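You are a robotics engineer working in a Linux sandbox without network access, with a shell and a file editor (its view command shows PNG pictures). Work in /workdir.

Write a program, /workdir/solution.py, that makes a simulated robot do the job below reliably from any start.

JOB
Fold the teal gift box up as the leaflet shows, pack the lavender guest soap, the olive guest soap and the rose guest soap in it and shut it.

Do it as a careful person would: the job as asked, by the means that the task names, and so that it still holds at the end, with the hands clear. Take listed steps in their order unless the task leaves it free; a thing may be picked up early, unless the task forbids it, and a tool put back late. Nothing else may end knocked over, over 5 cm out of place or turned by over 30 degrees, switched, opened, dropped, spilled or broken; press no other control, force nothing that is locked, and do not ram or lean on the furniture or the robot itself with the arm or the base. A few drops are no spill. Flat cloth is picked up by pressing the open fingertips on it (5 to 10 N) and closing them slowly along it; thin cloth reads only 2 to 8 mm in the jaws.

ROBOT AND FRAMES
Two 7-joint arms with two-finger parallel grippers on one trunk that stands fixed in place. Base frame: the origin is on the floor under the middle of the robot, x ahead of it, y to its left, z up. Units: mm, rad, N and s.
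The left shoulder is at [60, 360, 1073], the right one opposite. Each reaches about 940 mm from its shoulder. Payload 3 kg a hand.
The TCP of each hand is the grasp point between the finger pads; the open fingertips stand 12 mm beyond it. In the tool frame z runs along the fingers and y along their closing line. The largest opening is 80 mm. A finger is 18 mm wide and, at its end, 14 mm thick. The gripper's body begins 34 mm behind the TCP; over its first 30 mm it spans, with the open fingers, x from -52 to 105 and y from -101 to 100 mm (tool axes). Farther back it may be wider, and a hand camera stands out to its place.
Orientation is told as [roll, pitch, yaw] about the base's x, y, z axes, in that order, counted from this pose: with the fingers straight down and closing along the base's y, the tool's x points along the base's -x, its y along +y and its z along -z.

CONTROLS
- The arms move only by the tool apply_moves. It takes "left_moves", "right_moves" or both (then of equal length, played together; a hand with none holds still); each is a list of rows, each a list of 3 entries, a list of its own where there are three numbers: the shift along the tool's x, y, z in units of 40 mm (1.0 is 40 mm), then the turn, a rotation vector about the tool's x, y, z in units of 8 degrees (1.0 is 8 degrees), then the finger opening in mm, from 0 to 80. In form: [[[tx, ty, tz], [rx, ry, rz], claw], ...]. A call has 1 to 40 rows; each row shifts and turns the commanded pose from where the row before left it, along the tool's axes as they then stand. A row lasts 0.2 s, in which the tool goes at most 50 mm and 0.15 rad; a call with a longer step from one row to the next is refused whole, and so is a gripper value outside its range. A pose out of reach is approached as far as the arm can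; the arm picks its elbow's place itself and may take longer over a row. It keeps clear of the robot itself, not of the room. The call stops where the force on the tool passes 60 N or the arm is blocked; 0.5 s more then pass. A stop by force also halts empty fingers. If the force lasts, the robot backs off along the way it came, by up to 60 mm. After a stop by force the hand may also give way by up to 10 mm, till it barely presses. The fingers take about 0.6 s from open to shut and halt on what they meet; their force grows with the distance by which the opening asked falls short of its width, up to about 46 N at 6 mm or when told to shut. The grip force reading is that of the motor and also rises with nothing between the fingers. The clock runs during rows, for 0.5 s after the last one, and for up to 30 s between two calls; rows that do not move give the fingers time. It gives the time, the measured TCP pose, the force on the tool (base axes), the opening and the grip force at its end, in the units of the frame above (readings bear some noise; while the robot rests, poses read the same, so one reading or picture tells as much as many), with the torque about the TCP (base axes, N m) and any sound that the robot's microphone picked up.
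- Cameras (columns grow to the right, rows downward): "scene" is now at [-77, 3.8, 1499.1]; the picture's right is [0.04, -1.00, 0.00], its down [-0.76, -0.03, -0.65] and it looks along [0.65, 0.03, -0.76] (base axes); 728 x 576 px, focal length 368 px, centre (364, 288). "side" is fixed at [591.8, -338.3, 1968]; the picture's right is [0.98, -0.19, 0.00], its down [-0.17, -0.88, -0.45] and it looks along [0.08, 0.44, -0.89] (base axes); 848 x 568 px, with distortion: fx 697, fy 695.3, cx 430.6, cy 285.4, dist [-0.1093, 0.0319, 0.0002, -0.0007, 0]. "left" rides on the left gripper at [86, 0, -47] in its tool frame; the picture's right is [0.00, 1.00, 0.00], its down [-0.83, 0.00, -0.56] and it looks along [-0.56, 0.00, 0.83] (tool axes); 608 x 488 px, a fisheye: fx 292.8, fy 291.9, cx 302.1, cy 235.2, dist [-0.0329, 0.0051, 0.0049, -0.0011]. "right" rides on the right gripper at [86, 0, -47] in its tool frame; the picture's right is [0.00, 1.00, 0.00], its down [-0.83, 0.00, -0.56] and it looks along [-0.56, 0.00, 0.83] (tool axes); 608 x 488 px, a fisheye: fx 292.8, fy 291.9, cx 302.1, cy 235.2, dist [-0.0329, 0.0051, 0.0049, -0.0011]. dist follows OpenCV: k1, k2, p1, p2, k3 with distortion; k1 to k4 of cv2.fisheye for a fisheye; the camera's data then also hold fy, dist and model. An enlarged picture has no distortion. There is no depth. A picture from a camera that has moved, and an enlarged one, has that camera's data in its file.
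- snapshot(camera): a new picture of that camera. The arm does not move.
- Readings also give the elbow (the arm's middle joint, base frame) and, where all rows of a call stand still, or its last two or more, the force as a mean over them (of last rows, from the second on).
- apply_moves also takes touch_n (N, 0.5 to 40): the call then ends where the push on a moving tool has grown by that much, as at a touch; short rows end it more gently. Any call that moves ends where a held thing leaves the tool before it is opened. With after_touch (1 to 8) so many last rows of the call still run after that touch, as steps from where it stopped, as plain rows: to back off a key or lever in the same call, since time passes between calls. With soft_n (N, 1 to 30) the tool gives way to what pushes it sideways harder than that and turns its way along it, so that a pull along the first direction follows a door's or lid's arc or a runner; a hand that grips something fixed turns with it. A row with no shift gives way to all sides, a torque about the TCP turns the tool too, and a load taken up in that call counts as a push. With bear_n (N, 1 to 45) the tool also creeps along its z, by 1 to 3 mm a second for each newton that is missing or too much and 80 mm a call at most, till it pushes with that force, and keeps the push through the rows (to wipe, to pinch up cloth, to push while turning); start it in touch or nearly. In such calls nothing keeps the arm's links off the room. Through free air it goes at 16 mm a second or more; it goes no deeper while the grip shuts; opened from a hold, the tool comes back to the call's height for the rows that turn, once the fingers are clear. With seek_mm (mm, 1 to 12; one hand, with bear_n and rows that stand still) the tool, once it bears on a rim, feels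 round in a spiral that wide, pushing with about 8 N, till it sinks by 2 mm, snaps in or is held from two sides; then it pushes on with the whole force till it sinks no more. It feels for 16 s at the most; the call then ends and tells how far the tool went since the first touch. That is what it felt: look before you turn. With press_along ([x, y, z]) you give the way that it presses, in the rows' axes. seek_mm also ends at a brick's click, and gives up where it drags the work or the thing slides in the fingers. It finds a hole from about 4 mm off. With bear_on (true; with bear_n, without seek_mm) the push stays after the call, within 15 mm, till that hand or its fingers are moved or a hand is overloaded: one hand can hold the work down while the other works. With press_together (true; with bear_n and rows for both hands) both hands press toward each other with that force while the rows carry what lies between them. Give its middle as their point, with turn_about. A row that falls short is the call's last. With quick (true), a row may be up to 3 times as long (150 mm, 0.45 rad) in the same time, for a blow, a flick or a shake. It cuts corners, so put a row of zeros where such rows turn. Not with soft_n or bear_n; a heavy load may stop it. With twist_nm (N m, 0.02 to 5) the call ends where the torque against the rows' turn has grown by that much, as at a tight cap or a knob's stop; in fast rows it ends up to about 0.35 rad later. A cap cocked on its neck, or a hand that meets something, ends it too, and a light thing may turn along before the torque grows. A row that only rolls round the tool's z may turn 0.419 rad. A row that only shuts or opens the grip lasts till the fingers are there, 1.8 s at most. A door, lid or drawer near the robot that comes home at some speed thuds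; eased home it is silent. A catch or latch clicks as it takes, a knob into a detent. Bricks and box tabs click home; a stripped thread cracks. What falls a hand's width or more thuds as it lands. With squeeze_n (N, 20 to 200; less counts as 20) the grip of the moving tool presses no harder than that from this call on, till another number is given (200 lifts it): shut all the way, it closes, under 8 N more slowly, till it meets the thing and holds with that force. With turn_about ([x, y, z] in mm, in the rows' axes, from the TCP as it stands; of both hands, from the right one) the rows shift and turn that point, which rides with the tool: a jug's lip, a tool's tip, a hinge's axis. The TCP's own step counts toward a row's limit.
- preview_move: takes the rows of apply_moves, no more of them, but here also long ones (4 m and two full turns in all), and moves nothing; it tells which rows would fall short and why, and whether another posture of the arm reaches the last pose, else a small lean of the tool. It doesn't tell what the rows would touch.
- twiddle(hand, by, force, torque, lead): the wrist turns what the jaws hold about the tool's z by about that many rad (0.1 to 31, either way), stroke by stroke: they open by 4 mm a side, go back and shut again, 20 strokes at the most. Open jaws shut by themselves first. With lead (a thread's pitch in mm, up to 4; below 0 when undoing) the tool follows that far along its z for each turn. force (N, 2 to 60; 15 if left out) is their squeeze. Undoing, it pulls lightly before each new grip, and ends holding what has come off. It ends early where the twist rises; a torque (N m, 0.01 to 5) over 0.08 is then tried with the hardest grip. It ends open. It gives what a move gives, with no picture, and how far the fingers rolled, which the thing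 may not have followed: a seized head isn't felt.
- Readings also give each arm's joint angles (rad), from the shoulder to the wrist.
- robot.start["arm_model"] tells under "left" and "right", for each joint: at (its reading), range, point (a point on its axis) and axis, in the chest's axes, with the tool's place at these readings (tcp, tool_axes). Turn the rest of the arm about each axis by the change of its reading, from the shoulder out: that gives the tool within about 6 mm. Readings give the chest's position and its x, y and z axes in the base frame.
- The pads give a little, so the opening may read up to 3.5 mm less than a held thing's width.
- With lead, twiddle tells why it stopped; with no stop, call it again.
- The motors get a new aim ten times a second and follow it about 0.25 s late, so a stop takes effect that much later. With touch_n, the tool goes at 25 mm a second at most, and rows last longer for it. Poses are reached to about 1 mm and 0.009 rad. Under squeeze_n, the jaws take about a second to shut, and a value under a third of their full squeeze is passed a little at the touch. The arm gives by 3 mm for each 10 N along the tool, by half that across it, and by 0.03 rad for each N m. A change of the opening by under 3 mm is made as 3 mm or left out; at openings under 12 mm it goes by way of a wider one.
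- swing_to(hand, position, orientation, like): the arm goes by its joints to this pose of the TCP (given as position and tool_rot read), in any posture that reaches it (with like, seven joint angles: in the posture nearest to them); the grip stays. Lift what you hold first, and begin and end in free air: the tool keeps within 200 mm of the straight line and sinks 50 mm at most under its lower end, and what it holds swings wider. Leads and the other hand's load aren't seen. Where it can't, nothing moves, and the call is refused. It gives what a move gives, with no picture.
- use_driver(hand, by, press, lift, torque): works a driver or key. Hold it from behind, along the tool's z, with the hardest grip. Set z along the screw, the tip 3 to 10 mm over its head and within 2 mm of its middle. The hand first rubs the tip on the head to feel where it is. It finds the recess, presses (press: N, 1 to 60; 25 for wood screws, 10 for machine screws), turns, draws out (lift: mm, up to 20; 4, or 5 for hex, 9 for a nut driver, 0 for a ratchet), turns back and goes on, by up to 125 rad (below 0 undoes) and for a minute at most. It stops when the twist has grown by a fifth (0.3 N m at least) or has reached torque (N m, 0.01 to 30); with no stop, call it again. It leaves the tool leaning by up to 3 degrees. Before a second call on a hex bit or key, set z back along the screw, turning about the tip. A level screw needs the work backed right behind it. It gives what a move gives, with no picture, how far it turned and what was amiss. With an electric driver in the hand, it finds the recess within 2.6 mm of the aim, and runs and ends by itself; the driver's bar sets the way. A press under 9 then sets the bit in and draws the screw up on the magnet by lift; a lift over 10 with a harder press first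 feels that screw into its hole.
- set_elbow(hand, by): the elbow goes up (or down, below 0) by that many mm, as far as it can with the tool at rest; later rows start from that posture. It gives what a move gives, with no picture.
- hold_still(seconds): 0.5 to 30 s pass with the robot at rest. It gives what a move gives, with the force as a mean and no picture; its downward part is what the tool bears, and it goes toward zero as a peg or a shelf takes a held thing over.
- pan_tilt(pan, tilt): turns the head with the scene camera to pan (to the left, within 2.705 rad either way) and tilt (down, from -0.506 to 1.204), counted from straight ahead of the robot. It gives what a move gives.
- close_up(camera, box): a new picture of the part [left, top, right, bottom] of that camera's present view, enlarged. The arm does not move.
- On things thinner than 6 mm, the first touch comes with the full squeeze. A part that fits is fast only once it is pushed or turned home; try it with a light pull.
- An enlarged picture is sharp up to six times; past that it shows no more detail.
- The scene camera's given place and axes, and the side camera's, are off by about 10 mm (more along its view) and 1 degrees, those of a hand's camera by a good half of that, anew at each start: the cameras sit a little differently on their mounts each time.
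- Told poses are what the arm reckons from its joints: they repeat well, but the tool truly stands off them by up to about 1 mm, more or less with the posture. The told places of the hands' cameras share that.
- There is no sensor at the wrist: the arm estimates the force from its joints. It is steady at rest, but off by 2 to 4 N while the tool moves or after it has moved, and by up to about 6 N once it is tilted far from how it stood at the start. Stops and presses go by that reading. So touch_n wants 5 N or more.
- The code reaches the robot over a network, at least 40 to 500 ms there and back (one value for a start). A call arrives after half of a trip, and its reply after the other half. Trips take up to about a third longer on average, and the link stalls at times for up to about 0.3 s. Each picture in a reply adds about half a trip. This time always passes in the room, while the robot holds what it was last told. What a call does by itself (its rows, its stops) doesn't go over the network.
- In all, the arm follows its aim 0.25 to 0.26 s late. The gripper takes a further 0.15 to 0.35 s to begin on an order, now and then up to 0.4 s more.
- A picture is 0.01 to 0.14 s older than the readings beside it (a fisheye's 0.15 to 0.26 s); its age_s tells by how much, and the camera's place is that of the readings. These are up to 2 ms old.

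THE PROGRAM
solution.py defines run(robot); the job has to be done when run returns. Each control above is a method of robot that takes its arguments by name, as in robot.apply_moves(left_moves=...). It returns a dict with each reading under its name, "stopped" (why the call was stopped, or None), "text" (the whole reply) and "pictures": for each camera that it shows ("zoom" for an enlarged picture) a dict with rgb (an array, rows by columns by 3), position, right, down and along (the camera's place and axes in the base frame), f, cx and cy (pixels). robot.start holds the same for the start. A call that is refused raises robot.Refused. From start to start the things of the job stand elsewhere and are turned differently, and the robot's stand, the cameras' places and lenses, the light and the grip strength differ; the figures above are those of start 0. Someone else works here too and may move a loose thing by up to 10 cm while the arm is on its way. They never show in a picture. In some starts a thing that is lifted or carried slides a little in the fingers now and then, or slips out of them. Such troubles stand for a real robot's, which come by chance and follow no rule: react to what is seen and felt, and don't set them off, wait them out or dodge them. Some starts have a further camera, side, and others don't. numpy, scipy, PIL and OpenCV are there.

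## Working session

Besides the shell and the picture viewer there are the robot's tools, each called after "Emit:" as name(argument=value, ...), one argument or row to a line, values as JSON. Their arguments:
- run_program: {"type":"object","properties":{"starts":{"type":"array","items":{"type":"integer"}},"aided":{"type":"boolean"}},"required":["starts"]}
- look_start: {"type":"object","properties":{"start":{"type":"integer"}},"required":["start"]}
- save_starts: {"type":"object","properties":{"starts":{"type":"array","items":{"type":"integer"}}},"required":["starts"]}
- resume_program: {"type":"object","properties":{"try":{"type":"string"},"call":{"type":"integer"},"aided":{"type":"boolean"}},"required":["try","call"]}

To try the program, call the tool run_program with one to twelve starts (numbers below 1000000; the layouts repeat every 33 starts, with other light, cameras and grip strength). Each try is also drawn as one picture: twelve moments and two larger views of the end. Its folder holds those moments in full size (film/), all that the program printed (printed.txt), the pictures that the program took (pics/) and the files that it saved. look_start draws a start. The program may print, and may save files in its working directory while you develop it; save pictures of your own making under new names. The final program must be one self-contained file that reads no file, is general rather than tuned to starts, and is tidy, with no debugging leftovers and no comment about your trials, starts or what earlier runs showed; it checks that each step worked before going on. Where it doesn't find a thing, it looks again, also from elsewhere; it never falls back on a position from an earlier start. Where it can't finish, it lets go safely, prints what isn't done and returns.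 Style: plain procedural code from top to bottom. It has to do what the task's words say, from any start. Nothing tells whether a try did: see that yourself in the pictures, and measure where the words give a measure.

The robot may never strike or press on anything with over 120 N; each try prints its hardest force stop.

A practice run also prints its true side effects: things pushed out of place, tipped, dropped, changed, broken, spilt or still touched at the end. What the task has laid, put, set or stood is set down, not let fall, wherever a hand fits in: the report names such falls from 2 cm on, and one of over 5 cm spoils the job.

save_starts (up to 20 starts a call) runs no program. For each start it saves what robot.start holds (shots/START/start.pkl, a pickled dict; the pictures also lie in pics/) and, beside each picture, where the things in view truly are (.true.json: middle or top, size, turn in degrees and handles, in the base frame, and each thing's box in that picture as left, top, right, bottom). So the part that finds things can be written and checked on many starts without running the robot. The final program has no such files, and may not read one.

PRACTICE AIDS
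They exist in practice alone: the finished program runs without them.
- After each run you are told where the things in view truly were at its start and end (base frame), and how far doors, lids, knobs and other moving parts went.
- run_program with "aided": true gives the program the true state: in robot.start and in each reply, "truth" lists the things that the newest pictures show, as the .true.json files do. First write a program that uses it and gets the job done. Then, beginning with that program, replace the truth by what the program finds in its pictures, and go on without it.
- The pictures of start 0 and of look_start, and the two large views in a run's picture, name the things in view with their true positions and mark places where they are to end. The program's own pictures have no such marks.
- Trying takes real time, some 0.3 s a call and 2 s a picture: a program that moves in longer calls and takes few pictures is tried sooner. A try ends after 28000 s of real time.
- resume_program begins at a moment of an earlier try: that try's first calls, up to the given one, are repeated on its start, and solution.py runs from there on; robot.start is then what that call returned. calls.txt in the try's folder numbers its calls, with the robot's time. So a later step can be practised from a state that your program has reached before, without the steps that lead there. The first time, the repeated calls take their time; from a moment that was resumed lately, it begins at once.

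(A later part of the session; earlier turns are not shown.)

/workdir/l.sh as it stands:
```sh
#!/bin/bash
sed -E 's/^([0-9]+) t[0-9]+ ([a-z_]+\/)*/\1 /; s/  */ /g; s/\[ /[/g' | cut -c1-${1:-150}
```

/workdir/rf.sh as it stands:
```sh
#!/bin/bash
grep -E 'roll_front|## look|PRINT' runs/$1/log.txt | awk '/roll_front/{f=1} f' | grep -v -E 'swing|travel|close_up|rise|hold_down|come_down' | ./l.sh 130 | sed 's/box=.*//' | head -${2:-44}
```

Emit:
run_program(
  starts=[5,6,8,9,10,11],
  aided=true,
)

```text
start 5: the program ran to its end; ended at 1302 s after 619 calls; force stops 1, the hardest at 65 N; side effects: gift box lid is still touched; picture: runs/055_start5/film.png
truly, at the start (base frame, mm): teal gift box middle [680.0, -30.0, 742.0], turned 20.0 degrees; lavender guest soap middle [507.0, -253.0, 761.0], turned -102.0 degrees; teal gift box inside top [680.0, -28.0, 743.0], turned 20.0 degrees; olive guest soap middle [576.0, -271.0, 761.0], turned -105.0 degrees; rose guest soap middle [646.0, -290.0, 761.0], turned -108.0 degrees; hand towel middle [551.0, -582.0, 1173.0], its own corners [[431.0, -563.0, 1045.0], [665.0, -613.0, 1047.0], [667.0, -590.0, 1055.0], [437.0, -553.0, 1056.0]], 6% lying open; soap drying board middle [576.0, -271.0, 745.0], turned -105.0 degrees; teal gift box left lid wing middle [520.0, 92.0, 742.0], turned to 0.0 degrees (shut 90.0, open 0.0); teal gift box lid middle [624.0, 127.0, 742.0], turned to -0.0 degrees (shut 90.0, open 0.0); teal gift box lid flap middle [598.0, 198.0, 742.0], turned to 0.0 degrees (shut 90.0, open 0.0); teal gift box left back ear middle [538.0, 10.0, 742.0], turned to 0.0 degrees (shut 90.0, open 0.0); teal gift box back wall middle [651.0, 51.0, 742.0], turned to -0.0 degrees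 (shut 90.0, open 0.0); teal gift box right lid wing middle [726.0, 167.0, 742.0], turned to 0.0 degrees (shut 90.0, open 0.0); teal gift box left side middle [567.0, -71.0, 742.0], turned to 0.0 degrees (shut 90.0, open 0.0); teal gift box right back ear middle [765.0, 92.0, 742.0], turned to 0.0 degrees (shut 90.0, open 0.0); teal gift box left front ear middle [597.0, -153.0, 742.0], turned to -0.0 degrees (shut 90.0, open 0.0)
truly, at the end (base frame, mm): teal gift box middle [621.0, 5.0, 742.0], turned -5.0 degrees; lavender guest soap middle [662.0, 9.0, 754.0], turned -95.0 degrees; teal gift box inside top [621.0, 7.0, 743.0], turned -5.0 degrees; olive guest soap middle [617.0, 13.0, 754.0], turned -95.0 degrees; rose guest soap middle [576.0, 16.0, 754.0], turned -96.0 degrees; teal gift box lid middle [625.0, 54.0, 842.0], turned to 31.2 degrees (shut 90.0, open 0.0); teal gift box lid flap middle [621.0, 15.0, 901.0], turned to 47.7 degrees (shut 90.0, open 0.0); teal gift box wall top middle [615.0, -53.0, 790.0], turned to 90.1 degrees (shut 90.0, open 0.0); teal gift box back wall middle [627.0, 71.0, 766.0], turned to 80.3 degrees (shut 90.0, open 0.0); teal gift box left lid wing middle [535.0, 45.0, 838.0], turned to 100.0 degrees (shut 90.0, open 0.0); teal gift box right lid wing middle [713.0, 29.0, 838.0], turned to 97.2 degrees (shut 90.0, open 0.0); teal gift box front wall middle [615.0, -56.0, 766.0], turned to 89.4 degrees (shut 90.0, open 0.0); teal gift box inner wall middle [615.0, -49.0, 766.0], turned to 89.1 degrees (shut 90.0, open 0.0); teal gift box left back ear middle [556.0, 70.0, 766.0], turned to 88.9 degrees (shut 90.0, open 0.0); teal gift box right back ear middle [695.0, 57.0, 766.0], turned to 88.9 degrees (shut 90.0,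 open 0.0); teal gift box left front ear middle [548.0, -46.0, 766.0], turned to 89.6 degrees (shut 90.0, open 0.0)
truly, parts that move: teal gift box left lid wing turns from 90 (shut) to 0 (open) degrees: 0 at the start, -0.4 to 170.7 on the way, 100 at the end; teal gift box lid turns from 90 (shut) to 0 (open) degrees: -0 at the start, -0.3 to 44.9 on the way, 31.2 at the end; teal gift box lid flap turns from 90 (shut) to 0 (open) degrees: 0 at the start, 0 to 112.6 on the way, 47.7 at the end; teal gift box left back ear turns from 90 (shut) to 0 (open) degrees: 0 at the start, 0 to 150.5 on the way, 88.9 at the end; teal gift box back wall turns from 90 (shut) to 0 (open) degrees: -0 at the start, -0.6 to 90.5 on the way, 80.3 at the end; teal gift box right lid wing turns from 90 (shut) to 0 (open) degrees: 0 at the start, 0 to 168.9 on the way, 97.2 at the end; teal gift box left side turns from 90 (shut) to 0 (open) degrees: 0 at the start, 0 to 133.9 on the way, 89.3 at the end; teal gift box right back ear turns from 90 (shut) to 0 (open) degrees: 0 at the start, -1.4 to 151.2 on the way, 88.9 at the end
roll_front: the inner wall does not go down over the ears
shut_lid: the left hand did not get where it was sent (stopped in row 11 (left hand): the force on the tool changed by as much as was asked; the commanded pose now lies on the row's line, as far along as the tool got)
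shut_lid: the left hand did not get where it was sent (stopped in row 11 (left hand): the force on the tool changed by as much as was asked; the commanded pose now lies on the row's line, as far along as the tool got)
shut_lid: the left hand did not get where it was sent (stopped in row 11 (left hand): the force on the tool changed by as much as was asked; the commanded pose now lies on the row's line, as far along as the tool got)
shut_lid: the left hand did not get where it was sent (stopped in row 11 (left hand): the force on the tool changed by as much as was asked; the commanded pose now lies on the row's line, as far along as the tool got)
Not done: shutting the lid

start 6: the program ran to its end; ended at 509 s after 221 calls; force stops 0; side effects: none; picture: runs/055_start6/film.png
truly, at the start (base frame, mm): teal gift box middle [673.0, 318.0, 746.0], turned -162.0 degrees; lavender guest soap middle [673.0, -58.0, 765.0], turned -85.0 degrees; teal gift box inside top [673.0, 316.0, 747.0], turned -162.0 degrees; olive guest soap middle [745.0, -55.0, 765.0], turned -88.0 degrees; rose guest soap middle [817.0, -52.0, 765.0], turned -91.0 degrees; teal gift box right front ear middle [531.0, 364.0, 746.0], turned to -0.0 degrees (shut 90.0, open 0.0); teal gift box right side middle [558.0, 281.0, 746.0], turned to 0.0 degrees (shut 90.0, open 0.0); teal gift box front wall middle [646.0, 399.0, 746.0], turned to -0.0 degrees (shut 90.0, open 0.0); teal gift box wall top middle [638.0, 426.0, 746.0], turned to -0.0 degrees (shut 90.0, open 0.0); teal gift box inner wall middle [630.0, 451.0, 746.0], turned to -0.0 degrees (shut 90.0, open 0.0); soap drying board middle [745.0, -55.0, 749.0], turned -88.0 degrees; hand towel middle [774.0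, -334.0, 1177.0], its own corners [[656.0, -360.0, 1049.0], [891.0, -322.0, 1051.0], [885.0, -300.0, 1059.0], [657.0, -348.0, 1060.0]], 6% lying open; teal gift box right back ear middle [585.0, 200.0, 746.0], turned to 0.0 degrees (shut 90.0, open 0.0); teal gift box right lid wing middle [621.0, 123.0, 746.0], turned to 0.0 degrees (shut 90.0, open 0.0); teal gift box back wall middle [699.0, 236.0, 746.0], turned to -0.0 degrees (shut 90.0, open 0.0); teal gift box left front ear middle [761.0, 438.0, 746.0], turned to -0.0 degrees (shut 90.0, open 0.0)
truly, at the end (base frame, mm): teal gift box middle [582.0, 249.0, 746.0], turned -97.0 degrees; lavender guest soap middle [673.0, -58.0, 765.0], turned -85.0 degrees; teal gift box inside top [584.0, 248.0, 747.0], turned -97.0 degrees; olive guest soap middle [745.0, -55.0, 765.0], turned -88.0 degrees; rose guest soap middle [817.0, -52.0, 765.0], turned -91.0 degrees; teal gift box left side middle [594.0, 350.0, 769.0], turned to 77.6 degrees (shut 90.0, open 0.0); teal gift box right side middle [568.0, 129.0, 746.0], turned to 0.0 degrees (shut 90.0, open 0.0); teal gift box left back ear middle [678.0, 340.0, 769.0], turned to 0.0 degrees (shut 90.0, open 0.0); teal gift box left front ear middle [507.0, 360.0, 769.0], turned to 0.0 degrees (shut 90.0, open 0.0); teal gift box right back ear middle [653.0, 119.0, 746.0], turned to 0.0 degrees (shut 90.0, open 0.0); teal gift box right front ear middle [481.0, 139.0, 746.0], turned to 0.0 degrees (shut 90.0, open 0.0); teal gift box front wall middle [497.0, 258.0, 746.0], turned to 0.0 degrees (shut 90.0, open 0.0); teal gift box back wall middle [667.0, 239.0, 746.0], turned to -0.0 degrees (shut 90.0, open 0.0); teal gift box wall top middle [470.0, 262.0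, 746.0], turned to -0.0 degrees (shut 90.0, open 0.0); teal gift box inner wall middle [443.0, 265.0, 746.0], turned to -0.0 degrees (shut 90.0, open 0.0); teal gift box right lid wing middle [737.0, 120.0, 746.0], turned to 0.0 degrees (shut 90.0, open 0.0)
truly, parts that move: teal gift box right front ear turns from 90 (shut) to 0 (open) degrees: -0 at the start, -0 to -0 on the way, 0 at the end; teal gift box right side turns from 90 (shut) to 0 (open) degrees: 0 at the start, 0 to 0 on the way, 0 at the end; teal gift box front wall turns from 90 (shut) to 0 (open) degrees: -0 at the start, -0 to -0 on the way, 0 at the end; teal gift box wall top turns from 90 (shut) to 0 (open) degrees: -0 at the start, -0 to -0 on the way, -0 at the end; teal gift box inner wall turns from 90 (shut) to 0 (open) degrees: -0 at the start, -0 to -0 on the way, -0 at the end; teal gift box right back ear turns from 90 (shut) to 0 (open) degrees: 0 at the start, 0 to 0 on the way, 0 at the end; teal gift box right lid wing turns from 90 (shut) to 0 (open) degrees: 0 at the start, 0 to 0 on the way, 0 at the end; teal gift box back wall turns from 90 (shut) to 0 (open) degrees: -0 at the start, -0 to -0 on the way, -0 at the end
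fold_side: the fingers came down on something
fold_side: the fingers came down on something
fold_side: the fingers came down on something
fold_side: the fingers came down on something
Not done: folding the right side, folding the left ears, folding the right ears, rolling the front wall, turning the box, folding the back wall, laying the lid on the table, folding a wing, folding a wing, folding the flap, standing the box on its floor, packing the lavender soap, packing the olive soap, packing the rose soap, checking that all soaps are in, shutting the lid

start 8: the program ran to its end; ended at 1260 s after 553 calls; force stops 0; side effects: none; picture: runs/055_start8/film.png
truly, at the start (base frame, mm): teal gift box middle [684.0, 201.0, 751.0], turned -4.0 degrees; lavender guest soap middle [682.0, -241.0, 770.0], turned -3.0 degrees; teal gift box inside top [684.0, 203.0, 752.0], turned -4.0 degrees; olive guest soap middle [689.0, -169.0, 770.0], turned -6.0 degrees; rose guest soap middle [696.0, -97.0, 770.0], turned -9.0 degrees; teal gift box left front ear middle [557.0, 123.0, 751.0], turned to -0.0 degrees (shut 90.0, open 0.0); teal gift box left side middle [563.0, 210.0, 751.0], turned to 0.0 degrees (shut 90.0, open 0.0); soap drying board middle [689.0, -169.0, 754.0], turned -6.0 degrees; teal gift box left back ear middle [570.0, 295.0, 751.0], turned to 0.0 degrees (shut 90.0, open 0.0); teal gift box front wall middle [677.0, 116.0, 751.0], turned to -0.0 degrees (shut 90.0, open 0.0); teal gift box wall top middle [675.0, 89.0, 751.0], turned to -0.0 degrees (shut 90.0, open 0.0); hand towel middle [762.0, -480.0, 1182.0], its own corners [[641.0, -494.0, 1054.0], [880.0, -480.0, 1056.0], [875.0, -457.0, 1064.0], [643.0,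 -483.0, 1065.0]], 6% lying open; teal gift box inner wall middle [673.0, 62.0, 751.0], turned to -0.0 degrees (shut 90.0, open 0.0); teal gift box back wall middle [690.0, 287.0, 751.0], turned to -0.0 degrees (shut 90.0, open 0.0); teal gift box left lid wing middle [587.0, 378.0, 751.0], turned to 0.0 degrees (shut 90.0, open 0.0); teal gift box lid middle [696.0, 367.0, 751.0], turned to -0.0 degrees (shut 90.0, open 0.0)
truly, at the end (base frame, mm): teal gift box middle [615.0, 96.0, 751.0], turned 5.0 degrees; lavender guest soap middle [647.0, 111.0, 763.0], turned -85.0 degrees; teal gift box inside top [615.0, 98.0, 752.0], turned 5.0 degrees; olive guest soap middle [604.0, 102.0, 763.0], turned -86.0 degrees; rose guest soap middle [564.0, 99.0, 763.0], turned -85.0 degrees
truly, parts that move: teal gift box left front ear turns from 90 (shut) to 0 (open) degrees: -0 at the start, -1.7 to 132.7 on the way, 89.6 at the end; teal gift box left side turns from 90 (shut) to 0 (open) degrees: 0 at the start, 0 to 135.2 on the way, 89.4 at the end; teal gift box left back ear turns from 90 (shut) to 0 (open) degrees: 0 at the start, -1.7 to 151.8 on the way, 89.4 at the end; teal gift box front wall turns from 90 (shut) to 0 (open) degrees: -0 at the start, -0.2 to 90.6 on the way, 89.4 at the end; teal gift box wall top turns from 90 (shut) to 0 (open) degrees: -0 at the start, -2.3 to 98.2 on the way, 86.3 at the end; teal gift box inner wall turns from 90 (shut) to 0 (open) degrees: -0 at the start, -1.9 to 109.8 on the way, 92.9 at the end; teal gift box back wall turns from 90 (shut) to 0 (open) degrees: -0 at the start, -0.5 to 90.6 on the way, 87.4 at the end; teal gift box left lid wing turns from 90 (shut) to 0 (open) degrees: 0 at the start, 0 to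 170 on the way, 99.8 at the end
The box is folded, packed and shut.

start 9: the program ran to its end; ended at 1019 s after 504 calls; force stops 0; side effects: none; picture: runs/055_start9/film.png
truly, at the start (base frame, mm): teal gift box middle [604.0, 285.0, 736.0], turned 6.0 degrees; lavender guest soap middle [695.0, 26.0, 755.0], turned 136.0 degrees; teal gift box inside top [604.0, 287.0, 738.0], turned 6.0 degrees; olive guest soap middle [643.0, -23.0, 755.0], turned 133.0 degrees; rose guest soap middle [590.0, -72.0, 755.0], turned 130.0 degrees; teal gift box left side middle [484.0, 273.0, 736.0], turned to 0.0 degrees (shut 90.0, open 0.0); teal gift box left back ear middle [476.0, 358.0, 736.0], turned to 0.0 degrees (shut 90.0, open 0.0); teal gift box left front ear middle [493.0, 186.0, 736.0], turned to -0.0 degrees (shut 90.0, open 0.0); teal gift box back wall middle [596.0, 370.0, 736.0], turned to -0.0 degrees (shut 90.0, open 0.0); soap drying board middle [643.0, -23.0, 740.0], turned 133.0 degrees; teal gift box left lid wing middle [478.0, 442.0, 736.0], turned to 0.0 degrees (shut 90.0, open 0.0); teal gift box front wall middle [613.0, 200.0, 736.0], turned to -0.0 degrees (shut 90.0, open 0.0); teal gift box wall top middle [615.0, 172.0, 736.0], turned to -0.0 degrees (shut 90.0, open 0.0); teal gift box lid middle [588.0, 450.0, 736.0], turned to -0.0 degrees (shut 90.0, open 0.0); teal gift box inner wall middle [618.0, 146.0, 736.0], turned to -0.0 degrees (shut 90.0, open 0.0); teal gift box right side middle [724.0, 297.0, 736.0], turned to 0.0 degrees (shut 90.0, open 0.0)
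truly, at the end (base frame, mm): teal gift box middle [491.0, 184.0, 736.0], turned 5.0 degrees; lavender guest soap middle [532.0, 194.0, 748.0], turned 95.0 degrees; teal gift box inside top [490.0, 186.0, 738.0], turned 5.0 degrees; olive guest soap middle [491.0, 190.0, 748.0], turned 94.0 degrees; rose guest soap middle [449.0, 187.0, 748.0], turned 94.0 degrees; hand towel middle [580.0, -400.0, 1167.0], its own corners [[459.0, -406.0, 1039.0], [698.0, -408.0, 1041.0], [695.0, -385.0, 1049.0], [462.0, -395.0, 1051.0]], 6% lying open; teal gift box left back ear middle [416.0, 236.0, 760.0], turned to 89.6 degrees (shut 90.0, open 0.0); teal gift box back wall middle [485.0, 247.0, 760.0], turned to 87.6 degrees (shut 90.0, open 0.0); teal gift box left lid wing middle [401.0, 182.0, 764.0], turned to 98.5 degrees (shut 90.0, open 0.0); teal gift box lid middle [490.0, 191.0, 781.0], turned to 95.0 degrees (shut 90.0, open 0.0); teal gift box left side middle [394.0, 176.0, 760.0], turned to 89.7 degrees (shut 90.0, open 0.0); teal gift box right back ear middle [555.0, 248.0, 760.0], turned to 89.6 degrees (shut 90.0, open 0.0)
truly, parts that move: teal gift box left side turns from 90 (shut) to 0 (open) degrees: 0 at the start, 0 to 135.2 on the way, 89.7 at the end; teal gift box left back ear turns from 90 (shut) to 0 (open) degrees: 0 at the start, -1.8 to 149.1 on the way, 89.6 at the end; teal gift box left front ear turns from 90 (shut) to 0 (open) degrees: -0 at the start, -1.8 to 130.3 on the way, 89.6 at the end; teal gift box back wall turns from 90 (shut) to 0 (open) degrees: -0 at the start, -0.6 to 90.5 on the way, 87.6 at the end; teal gift box left lid wing turns from 90 (shut) to 0 (open) degrees: 0 at the start, 0 to 169.1 on the way, 98.5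 at the end; teal gift box front wall turns from 90 (shut) to 0 (open) degrees: -0 at the start, -0 to 93.2 on the way, 89.4 at the end; teal gift box wall top turns from 90 (shut) to 0 (open) degrees: -0 at the start, -0.7 to 98.5 on the way, 84.5 at the end; teal gift box lid turns from 90 (shut) to 0 (open) degrees: -0 at the start, -0.3 to 95 on the way, 95 at the end
The box is folded, packed and shut.

start 10: the program ran to its end; ended at 778 s after 331 calls; force stops 3, the hardest at 76 N; side effects: none; picture: runs/055_start10/film.png
truly, at the start (base frame, mm): teal gift box middle [583.0, 199.0, 743.0], turned -34.0 degrees; lavender guest soap middle [587.0, -118.0, 762.0], turned 143.0 degrees; teal gift box inside top [584.0, 200.0, 744.0], turned -34.0 degrees; olive guest soap middle [540.0, -173.0, 762.0], turned 140.0 degrees; rose guest soap middle [493.0, -228.0, 762.0], turned 137.0 degrees; soap drying board middle [540.0, -173.0, 746.0], turned 140.0 degrees; teal gift box left side middle [482.0, 265.0, 743.0], turned to 0.0 degrees (shut 90.0, open 0.0); teal gift box left front ear middle [434.0, 192.0, 743.0], turned to -0.0 degrees (shut 90.0, open 0.0); hand towel middle [604.0, -461.0, 1174.0], its own corners [[485.0, -479.0, 1046.0], [723.0, -458.0, 1048.0], [718.0, -436.0, 1056.0], [487.0, -468.0, 1057.0]], 6% lying open; teal gift box front wall middle [536.0, 127.0, 743.0], turned to -0.0 degrees (shut 90.0, open 0.0); teal gift box left back ear middle [530.0, 336.0, 743.0], turned to 0.0 degrees (shut 90.0, open 0.0); teal gift box wall top middle [521.0, 104.0, 743.0], turned to -0.0 degrees (shut 90.0, open 0.0); teal gift box inner wall middle [506.0, 82.0, 743.0], turned to -0.0 degrees (shut 90.0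, open 0.0); teal gift box back wall middle [630.0, 270.0, 743.0], turned to -0.0 degrees (shut 90.0, open 0.0); teal gift box right front ear middle [635.0, 59.0, 743.0], turned to -0.0 degrees (shut 90.0, open 0.0); teal gift box left lid wing middle [585.0, 400.0, 743.0], turned to 0.0 degrees (shut 90.0, open 0.0)
truly, at the end (base frame, mm): teal gift box middle [510.0, 197.0, 743.0], turned -58.0 degrees; lavender guest soap middle [587.0, -118.0, 762.0], turned 143.0 degrees; teal gift box inside top [512.0, 198.0, 744.0], turned -58.0 degrees; olive guest soap middle [540.0, -173.0, 762.0], turned 140.0 degrees; rose guest soap middle [493.0, -228.0, 762.0], turned 137.0 degrees; teal gift box left back ear middle [519.0, 291.0, 771.0], turned to 89.7 degrees (shut 90.0, open 0.0); teal gift box inner wall middle [416.0, 138.0, 782.0], turned to 1.4 degrees (shut 90.0, open 0.0); teal gift box back wall middle [583.0, 243.0, 743.0], turned to -0.0 degrees (shut 90.0, open 0.0); teal gift box right back ear middle [600.0, 166.0, 771.0], turned to 88.0 degrees (shut 90.0, open 0.0); teal gift box wall top middle [418.0, 139.0, 755.0], turned to 74.7 degrees (shut 90.0, open 0.0); teal gift box right front ear middle [489.0, 93.0, 771.0], turned to 57.6 degrees (shut 90.0, open 0.0); teal gift box lid middle [650.0, 286.0, 743.0], turned to 0.0 degrees (shut 90.0, open 0.0); teal gift box front wall middle [438.0, 151.0, 747.0], turned to 10.3 degrees (shut 90.0, open 0.0); teal gift box left side middle [456.0, 283.0, 766.0], turned to 78.8 degrees (shut 90.0, open 0.0); teal gift box left lid wing middle [594.0, 380.0, 743.0], turned to 0.0 degrees (shut 90.0, open 0.0); teal gift box right side middle [564.0, 112.0, 766.0], turned to 78.8 degrees (shut 90.0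, open 0.0)
truly, parts that move: teal gift box left side turns from 90 (shut) to 0 (open) degrees: 0 at the start, 0 to 134 on the way, 78.8 at the end; teal gift box left front ear turns from 90 (shut) to 0 (open) degrees: -0 at the start, -0 to 127.7 on the way, 66.5 at the end; teal gift box front wall turns from 90 (shut) to 0 (open) degrees: -0 at the start, -0.1 to 61 on the way, 10.3 at the end; teal gift box left back ear turns from 90 (shut) to 0 (open) degrees: 0 at the start, 0 to 150.9 on the way, 89.7 at the end; teal gift box wall top turns from 90 (shut) to 0 (open) degrees: -0 at the start, -0 to 128.2 on the way, 74.7 at the end; teal gift box inner wall turns from 90 (shut) to 0 (open) degrees: -0 at the start, -8.9 to 16.4 on the way, 1.4 at the end; teal gift box back wall turns from 90 (shut) to 0 (open) degrees: -0 at the start, -1.7 to -0 on the way, -0 at the end; teal gift box right front ear turns from 90 (shut) to 0 (open) degrees: -0 at the start, -1.5 to 130.2 on the way, 57.6 at the end
fold_ears: the left hand did not get where it was sent (stopped in row 3 (right hand): the force on the tool passed its limit at 76 N (the readings are from after the stop); the commanded pose is now the measured one)
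roll_front: the tabs did not click home
roll_front: the fingers came down on something
roll_front: the right hand did not get where it was sent (stopped in row 4 (right hand): the force on the tool passed its limit at 60 N (the readings are from after the stop); the commanded pose is now the measured one)
roll_front: the fingers came down on something
Not done: rolling the front wall, turning the box, folding the back wall, laying the lid on the table, folding a wing, folding a wing, folding the flap, standing the box on its floor, packing the lavender soap, packing the olive soap, packing the rose soap, checking that all soaps are in, shutting the lid

start 11: the program ran to its end; ended at 1326 s after 532 calls; force stops 0; side effects: none; picture: runs/055_start11/film.png
truly, at the start (base frame, mm): teal gift box middle [645.0, 329.0, 739.0], turned 47.0 degrees; lavender guest soap middle [659.0, -68.0, 758.0], turned -55.0 degrees; teal gift box inside top [643.0, 330.0, 741.0], turned 47.0 degrees; olive guest soap middle [720.0, -30.0, 758.0], turned -58.0 degrees; rose guest soap middle [781.0, 9.0, 758.0], turned -61.0 degrees; teal gift box left lid wing middle [446.0, 363.0, 739.0], turned to 0.0 degrees (shut 90.0, open 0.0); teal gift box left back ear middle [500.0, 298.0, 739.0], turned to 0.0 degrees (shut 90.0, open 0.0); teal gift box left side middle [563.0, 240.0, 739.0], turned to 0.0 degrees (shut 90.0, open 0.0); teal gift box lid middle [522.0, 441.0, 739.0], turned to -0.0 degrees (shut 90.0, open 0.0); teal gift box back wall middle [582.0, 387.0, 739.0], turned to -0.0 degrees (shut 90.0, open 0.0); teal gift box lid flap middle [467.0, 493.0, 739.0], turned to 0.0 degrees (shut 90.0, open 0.0); hand towel middle [687.0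, -355.0, 1171.0], its own corners [[568.0, -373.0, 1043.0], [805.0, -351.0, 1044.0], [800.0, -328.0, 1053.0], [569.0, -362.0, 1054.0]], 6% lying open; soap drying board middle [720.0, -30.0, 743.0], turned -58.0 degrees; teal gift box left front ear middle [627.0, 181.0, 739.0], turned to -0.0 degrees (shut 90.0, open 0.0); teal gift box right lid wing middle [595.0, 524.0, 739.0], turned to 0.0 degrees (shut 90.0, open 0.0); teal gift box front wall middle [708.0, 270.0, 739.0], turned to -0.0 degrees (shut 90.0, open 0.0)
truly, at the end (base frame, mm): teal gift box middle [539.0, 154.0, 739.0], turned 5.0 degrees; lavender guest soap middle [579.0, 166.0, 751.0], turned -85.0 degrees; teal gift box inside top [539.0, 156.0, 741.0], turned 5.0 degrees; olive guest soap middle [535.0, 162.0, 751.0], turned -86.0 degrees; rose guest soap middle [493.0, 159.0, 751.0], turned 95.0 degrees; hand towel middle [687.0, -355.0, 1171.0], its own corners [[568.0, -373.0, 1043.0], [805.0, -351.0, 1044.0], [800.0, -328.0, 1053.0], [569.0, -362.0, 1054.0]], 6% lying open; teal gift box left back ear middle [465.0, 207.0, 764.0], turned to 89.4 degrees (shut 90.0, open 0.0); teal gift box back wall middle [534.0, 217.0, 764.0], turned to 87.6 degrees (shut 90.0, open 0.0)
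truly, parts that move: teal gift box left lid wing turns from 90 (shut) to 0 (open) degrees: 0 at the start, 0 to 171.3 on the way, 100 at the end; teal gift box left back ear turns from 90 (shut) to 0 (open) degrees: 0 at the start, -0.1 to 151 on the way, 89.4 at the end; teal gift box left side turns from 90 (shut) to 0 (open) degrees: 0 at the start, -0.2 to 134.1 on the way, 89.7 at the end; teal gift box lid turns from 90 (shut) to 0 (open) degrees: -0 at the start, -0.5 to 94.8 on the way, 94.8 at the end; teal gift box back wall turns from 90 (shut) to 0 (open) degrees: -0 at the start, -0.6 to 90.5 on the way, 87.6 at the end; teal gift box lid flap turns from 90 (shut) to 0 (open) degrees: 0 at the start, 0 to 119.3 on the way, 84.9 at the end; teal gift box left front ear turns from 90 (shut) to 0 (open) degrees: -0 at the start, -0.1 to 128.7 on the way, 89.6 at the end; teal gift box right lid wing turns from 90 (shut) to 0 (open) degrees: 0 at the start, 0 to 170 on the way, 97.9 at the end
The box is folded, packed and shut.
```

```bash
cd /workdir; echo == 6; grep -E 'come_down |touch_down |PRINT|## done' runs/055_start6/log.txt | grep -E 'touch$|touch |##' | ./l.sh 80 | head -24; echo == 10; awk '/## done 5/{f=1} f' runs/055_start10/log.txt | grep -v -E 'close_up' | ./l.sh 140 | head -22
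```

```text
== 6
12 touch_down L [0.4 46.2 -1.8] F [-1 1 2] g0.0 touch
14 touch_down L [-0.2 46.4 -1.9] F [0 0 2] g0.0 touch
## done 1 survey 24 t53
28 come_down L [155.1 183.3 0.8] F [-1 2 1] g0.0 touch
39 come_down L [-167.5 -36. 1. ] F [0 0 1] g0.0 touch
50 come_down L [-166.3 -35.8 0.7] F [-1 0 0] g0.0 touch
61 come_down L [165.1 77.5 0.7] F [1 0 1] g0.0 touch
72 come_down L [-165. -80.3 0.7] F [-2 0 0] g0.0 touch
83 come_down L [-165.3 -79.4 0.9] F [-1 -1 0] g0.0 touch
94 come_down L [164.4 77.8 0.5] F [-1 0 -1] g0.0 touch
105 come_down L [-167.6 -35. 1. ] F [0 -1 0] g0.0 touch
## done 2 place_blank 123 t288
125 touch_down R [49.3 0.4 7.7] F [0 -1 0] g50.1 touch
130 come_down L [-162.9 -0.1 1.3] F [-2 -1 2] g0.0 touch
## done 3 fold_side 146 t347
150 touch_down L [-49.9 0.6 6. ] F [-1 0 0] g49.8 touch
155 come_down R [164.3 0. 3.8] F [0 -1 0] g0.0 touch
## PRINT fold_side: the fingers came down on something
170 touch_down L [-50.3 -1.2 5.6] F [0 0 0] g49.8 touch
175 come_down R [164. -0.6 3.6] F [1 -1 0] g0.0 touch
## PRINT fold_side: the fingers came down on something
190 touch_down L [-50.2 -0.1 5.7] F [0 -1 3] g49.8 touch
195 come_down R [164.1 -0.2 3.6] F [0 0 0] g0.0 touch box=(582,249,746,-97,0)
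## PRINT fold_side: the fingers came down on something
== 10
## done 5 fold_ears 178 t441
179 travel L [-196.7 39.1 226.6] F [0 0 1] g40.0
180 swing swing left [-1.4 0.7 1.5 2.7 -1.2 0.6 0.1]
181 travel L [-21.7 -0.3 11.9] F [1 1 0] g40.0
182 touch_down L [-21.6 0.5 5.8] F [1 0 1] g40.0 touch
183 bear L [-21.5 0.4 5.4] F [-2 1 22] g40.0
184 travel R [234. -193.3 254.8] F [1 0 -1] g80.0
185 swing swing right [0.3 0.7 0.5 1.7 -0.1 0.8 -0.9]
186 travel R [110.4 64.1 61.8] F [-1 1 -1] g80.0
187 fold_ear R [98.7 63.3 14.3] F [0 0 -2] g80.0
188 fold_ear R [63.8 41.2 17.4] F [1 0 -2] g80.0 RS=77 RBE=62
189 grip R [63.4 41.3 17.8] F [0 0 -1] g40.0 RBE=91
190 fold_ear R [64.6 1.7 12. ] F [5 3 0] g40.0 RS=73 RBE=150 box=(473,184,743,-56,0)
191 wait
192 fold_ear R [62.1 32.1 16.7] F [0 0 -1] g40.0 RBE=110
193 fold_ear R [62.8 40.6 16.7] F [0 0 -2] g80.0 RBE=88
194 rise R [63.9 40.7 99.9] F [0 0 -1] g80.0
195 travel R [109.8 -64.4 61.6] F [-1 0 -2] g80.0
196 fold_ear R [97.9 -63.2 13.7] F [0 0 -1] g80.0
197 fold_ear R [64. -42.6 17.8] F [1 -1 -1] g80.0 RS=78 RFE=58
198 grip R [64.2 -42.3 17.9] F [0 -1 0] g40.0 RFE=86
199 fold_ear R [61.4 -18.4 15.3] F [2 -2 0] g40.0 RFE=130
```

```bash
cd /workdir && echo == 5; awk '/## done 18/{f=1} f' runs/055_start5/log.txt | grep -v -E 'close_up|swing' | ./l.sh 140 | head -14; grep -B3 -A1 'passed its' runs/055_start5/log.txt | ./l.sh 140
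```

```text
== 5
## done 18 check_soaps 534 t1117
535 travel R [-148.1 -213.1 288.1] F [2 1 -2] g50.4
537 travel R [0.2 -65.1 55.1] F [1 2 -2] g50.4
538 touch_down R [0.2 -65.7 48.6] F [1 1 -1] g50.4 touch
539 bear R [0.3 -65.5 48.2] F [-4 -1 15] g50.7
540 travel L [-185.9 363.1 257.5] F [-2 0 0] g0.0
542 travel L [0.3 227.3 60. ] F [-1 0 0] g0.0
543 tuck_flap L [-1.1 89.5 108.6] F [0 3 1] g39.8 LBE=89 BW=87 LID=5
544 tuck_flap L [1.1 47.9 74.2] F [-1 5 3] g79.6 touch RBE=90 BW=90 LID=44 FL=55 lave=(660,8,754,-95,0) oliv=(615,11,754,-95,0) rose=(574,14
## PRINT shut_lid: the left hand did not get where it was sent (stopped in row 11 (left hand): the force on the tool changed by as much as w
545 let_go L [-0.4 73.8 109.1] F [0 0 -1] g80.0 BW=83 LID=29
546 grip L [-0.3 74. 109. ] F [0 0 -1] g80.0
547 rise L [0.4 74.7 120.3] F [0 1 -2] g80.0
548 let_go R [0.7 -88.4 75.8] F [0 0 -1] g50.4
263 roll_front R [65.9 -58.3 55.2] F [1 -3 4] g35.8 touch LS=82 RS=82 RFE=90 FW=67 WT=85
264 roll_front R [66.1 -48.9 61.8] F [3 -8 32] g33.4 LS=78 RS=79 RFE=92 FW=82 WT=62 IW=3
265 roll_front R [65.7 -40.9 51.7] F [5 -5 46] g36.7 LS=90 RS=89 FW=84 WT=93 IW=6
266 roll_front R [65.3 -43.8 56.2] F [1 2 0] g36.1 STOP:nd): the force on the tool passed its limit at 65 N (the readings are from after the
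267 roll_front R [66. -42.9 52.5] F [0 2 2] g36.3 touch LS=90 RS=90 WT=94
```

```bash
cd /workdir && awk '/## done 5/{f=1} f' runs/055_start10/log.txt | grep -v -E 'close_up' | ./l.sh 170 | sed -n '23,72p'; grep -E '^(203|204|205|206) ' runs/055_start10/text.txt | cut -c1-420; echo == 5; ./rf.sh 055_start5 12; grep -E 'FL=' runs/055_start5/log.txt | head -8 | ./l.sh 100 | tail -6
```

```text
200 fold_ear R [60.4 -30.9 16.7] F [-1 -1 -2] g40.0 RS=75 RFE=109
201 fold_ear R [64.1 -41.8 16.6] F [0 0 0] g80.0 RFE=67
202 rise R [64.2 -41.9 99.9] F [0 0 -1] g80.0
203 rise L [-21.8 -0.2 19.1] F [0 -2 0] g40.0
204 rise L [-21.3 0.2 126.5] F [1 -2 -1] g40.0
205 rise R [63.8 -41.9 126.6] F [0 0 -1] g80.0
206 swing swing left [-2.1 1. 2.1 2.8 -0.9 1.3 0.7]
207 travel L [-312.8 64. 308.1] F [1 -1 0] g40.0
208 swing swing right [0.6 -0.3 0. 2.6 0. 0.9 0.6]
209 travel R [314.6 -364.6 358.3] F [0 1 -2] g80.0
## look 0.98/0.98 210 t516 [472. 184. -56.] err [-1.1 0.3 -1.2 -0. ] RS=76/75 LFE=76/66 RFE=76/67 RBE=86/88
## done 6 fold_ears 210 t516
211 travel L [-191.9 78. 227.2] F [-1 1 -1] g80.0
212 swing swing left [-1.3 0.7 1.3 2.5 -1. 0.6 -0.1]
213 travel L [-7.7 96.9 11.6] F [0 1 1] g80.0
214 touch_down L [-7.9 96.9 5.4] F [-1 -1 1] g80.0 touch
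215 bear L [-7.4 97.2 5. ] F [-3 -4 24] g80.0
216 travel R [210.1 -293. 257.1] F [1 0 -1] g0.0
217 swing swing right [-0.3 0.3 1.1 2.4 -0.5 0.7 -0.9]
218 travel R [54. -183.7 6.7] F [0 1 0] g0.0
219 come_down R [53.5 -183.7 1.9] F [0 0 -1] g0.0 touch
220 come_down R [53.5 -183.7 1.9] F [0 0 0] g0.0
221 bear R [53.6 -175.9 2.6] F [3 -12 3] g0.0 RFE=75
222 lift_edge R [53.8 -146.3 52.5] F [2 -5 2] g0.0 RFE=67 FW=2 WT=45 IW=16 box=(475,185,743,-56,0)
223 lift_edge R [52.7 -189.9 31.2] F [0 0 -2] g0.0 WT=19 IW=3
224 roll_front R [65.3 -206.3 5.1] F [1 0 0] g36.0
225 roll_front R [65.9 -152.3 48.5] F [0 -3 1] g35.5 FW=5 WT=58 IW=15
226 roll_front R [66. -72.9 54.5] F [-2 -3 4] g36.1 touch RFE=80 FW=49 WT=87 IW=10
227 roll_front R [65.1 -69.3 51.5] F [-1 -2 2] g35.9 touch LS=83 RS=85 RFE=87 FW=47 WT=99
228 roll_front R [65.2 -60. 63.3] F [-1 -5 4] g36.0 touch LS=78 RS=79 RFE=82 FW=61 WT=79 IW=5
229 roll_front R [63.3 -54.8 56.6] F [-1 -3 6] g36.0 touch LS=86 RS=86 RFE=86 FW=58 WT=95 IW=8
230 roll_front R [63.6 -61.2 62.3] F [-1 -6 6] g36.1 touch LS=79 RS=79 RFE=80 FW=55 WT=87 IW=5
231 roll_front R [63.8 -53.8 54.9] F [0 -2 4] g36.0 touch LS=89 RS=89 RFE=88 WT=100 IW=9
232 roll_front R [63.9 -62.9 58.8] F [-1 -5 6] g36.1 touch LS=81 RS=81 RFE=79 FW=46 WT=95 IW=6 box=(477,185,743,-56,0)
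233 roll_front R [64.1 -53.2 52.9] F [0 -1 4] g36.1 touch LS=87 RS=87 RFE=101 FW=51 WT=104 IW=10
234 roll_front R [64.3 -61.9 57.2] F [0 -7 7] g36.1 touch RFE=84 FW=41 IW=7
235 roll_front R [65.9 -53.2 48.2] F [1 -6 9] g36.4 touch RFE=86 WT=108
236 roll_front R [66.3 -57.5 52.5] F [3 -25 20] g37.0 LS=91 RS=91 RFE=91 FW=36 WT=119 IW=0 box=(479,187,743,-54,0)
237 roll_front R [66.6 -51.5 37.4] F [6 -30 31] g39.8 FW=28 WT=124 IW=-2 box=(481,188,743,-54,0)
238 roll_front R [67.4 -51.2 37.4] F [0 -2 -1] g27.0 STOP:nd): the force on the tool passed its limit at 70 N (the readings are from after the stop); the commanded pose i
239 roll_front R [64.4 -50. 22.8] F [0 -6 16] g29.8 LS=79 RS=92 LFE=75 RFE=67 FW=0 WT=125 IW=1 box=(494,199,743,-52,0)
240 rise L [-10.3 105.6 98.5] F [0 0 1] g80.0 LFE=77 RFE=70 FW=3 box=(495,200,746,-52,3)
241 roll_front R [64.6 -48. 21.1] F [-1 -2 17] g29.1 FW=0 WT=127 box=(497,200,743,-53,1)
242 roll_front R [65.5 -56.8 24.5] F [3 -5 19] g25.9 RS=90 RFE=67 FW=7 IW=-7 box=(498,195,764,-55,14)
243 roll_front R [65.7 -56.4 25.2] F [2 -4 22] g24.4 box=(501,194,761,-56,13)
244 roll_front R [65.4 -55.8 26.3] F [1 -2 23] g22.6 RS=88 FW=10 BW=-2 box=(501,194,758,-56,13)
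245 roll_front R [64.4 -55. 28.3] F [0 -1 27] g20.2 FW=12 WT=125 box=(503,194,756,-57,12)
246 roll_front R [63.2 -55.2 29. ] F [-2 -3 29] g19.1 LFE=75 WT=122 IW=-5
247 roll_front R [62.4 -55.3 28.8] F [-5 -5 30] g18.8 FW=14 box=(504,194,758,-57,14)
248 roll_front R [62.3 -55.7 28.6] F [-4 -9 34] g18.6 RS=86 WT=120
203 ['left_joint angles: [-0.935, 0.81, 0.967, 2.513, -1.59, 0.44, 0.408]', 'left_elbow: [270.1, 529.8, 1257.2]', 'right_joint angles: [0.19, 0.635, 0.642, 1.962, -0.26, 0.637, -1.375]', 'right_elbow: [287.1, -265.8, 1288.0]', "left joints allow a turn about the tool's z of: [4.014, -1.571]", 'stops so far: 1, the hardest at 76 N']
204 ['left_joint angles: [-1.323, 0.67, 1.454, 2.648, -1.143, 0.546, 0.113]', 'left_elbow: [188.8, 537.9, 1315.0]', 'right_joint angles: [0.19, 0.635, 0.642, 1.962, -0.26, 0.637, -1.375]', 'right_elbow: [287.1, -265.8, 1288.0]', "left joints allow a turn about the tool's z of: [3.84, -3.142]", 'stops so far: 1, the hardest at 76 N']
205 ['left_joint angles: [-1.321, 0.672, 1.452, 2.646, -1.143, 0.546, 0.113]', 'left_elbow: [190.0, 538.0, 1314.1]', 'right_joint angles: [0.162, 0.585, 0.677, 1.967, -0.23, 0.681, -1.386]', 'right_elbow: [276.1, -271.9, 1301.1]', "right joints allow a turn about the tool's z of: [3.84, -2.618]", 'stops so far: 1, the hardest at 76 N']
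206 ['left_joint angles: [-2.121, 1.049, 2.082, 2.768, -0.915, 1.255, 0.679]', 'left_elbow: [-12.0, 614.0, 1265.0]', 'right_joint angles: [0.164, 0.585, 0.677, 1.965, -0.23, 0.682, -1.386]', 'right_elbow: [277.0, -272.1, 1301.0]', 'stops so far: 1, the hardest at 76 N']
== 5
257 bear R [53.1 -173.2 2.1] F [2 -11 3] g0.0 RFE=76 
258 lift_edge R [53. -144.8 51.5] F [1 -6 1] g0.0 RFE=65 FW=2 WT=45 IW=15
259 lift_edge R [52.7 -189.8 30.6] F [0 2 -1] g0.0 FW=0 WT=18 IW=2
260 roll_front R [65.6 -205.9 5.2] F [-1 -1 -2] g36.0
261 roll_front R [65.7 -152.5 49.1] F [0 -4 0] g35.4 WT=62 IW=14
262 roll_front R [66.6 -63.3 57. ] F [1 0 4] g36.1 touch LS=74 RFE=86 FW=64 WT=76 IW=7
263 roll_front R [65.9 -58.3 55.2] F [1 -3 4] g35.8 touch LS=82 RS=82 RFE=90 FW=67 WT=85
264 roll_front R [66.1 -48.9 61.8] F [3 -8 32] g33.4 LS=78 RS=79 RFE=92 FW=82 WT=62 IW=3
265 roll_front R [65.7 -40.9 51.7] F [5 -5 46] g36.7 LS=90 RS=89 FW=84 WT=93 IW=6
266 roll_front R [65.3 -43.8 56.2] F [1 2 0] g36.1 STOP:nd): the force on the tool passed its limit at 65 N (the readings are from
267 roll_front R [66. -42.9 52.5] F [0 2 2] g36.3 touch LS=90 RS=90 WT=94
268 roll_front R [65.7 -50.6 51.1] F [1 -1 8] g36.7 LS=79 RS=79 RFE=79 FW=48 WT=90 IW=9 
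423 lift_edge R [-58.6 288.1 30.3] F [-1 -1 -1] g0.0 FL=18
425 fold_panel R [-59.8 222.8 29.8] F [2 3 4] g0.0 FL=113
427 rise R [-59.9 223.4 97. ] F [1 0 -2] g0.0 FL=60
## look 0.77/0.77 tip1 435 t954 [792. 100. 95.] err [1. -0.2 0.8 0.5] FL=69/60
544 tuck_flap L [1.1 47.9 74.2] F [-1 5 3] g79.6 touch RBE=90 BW=90 LID=44 FL=55 lave=(660,8,754,-95
551 rise L [0.1 73.7 204.7] F [0 0 -2] g80.0 LID=20 FL=57
```

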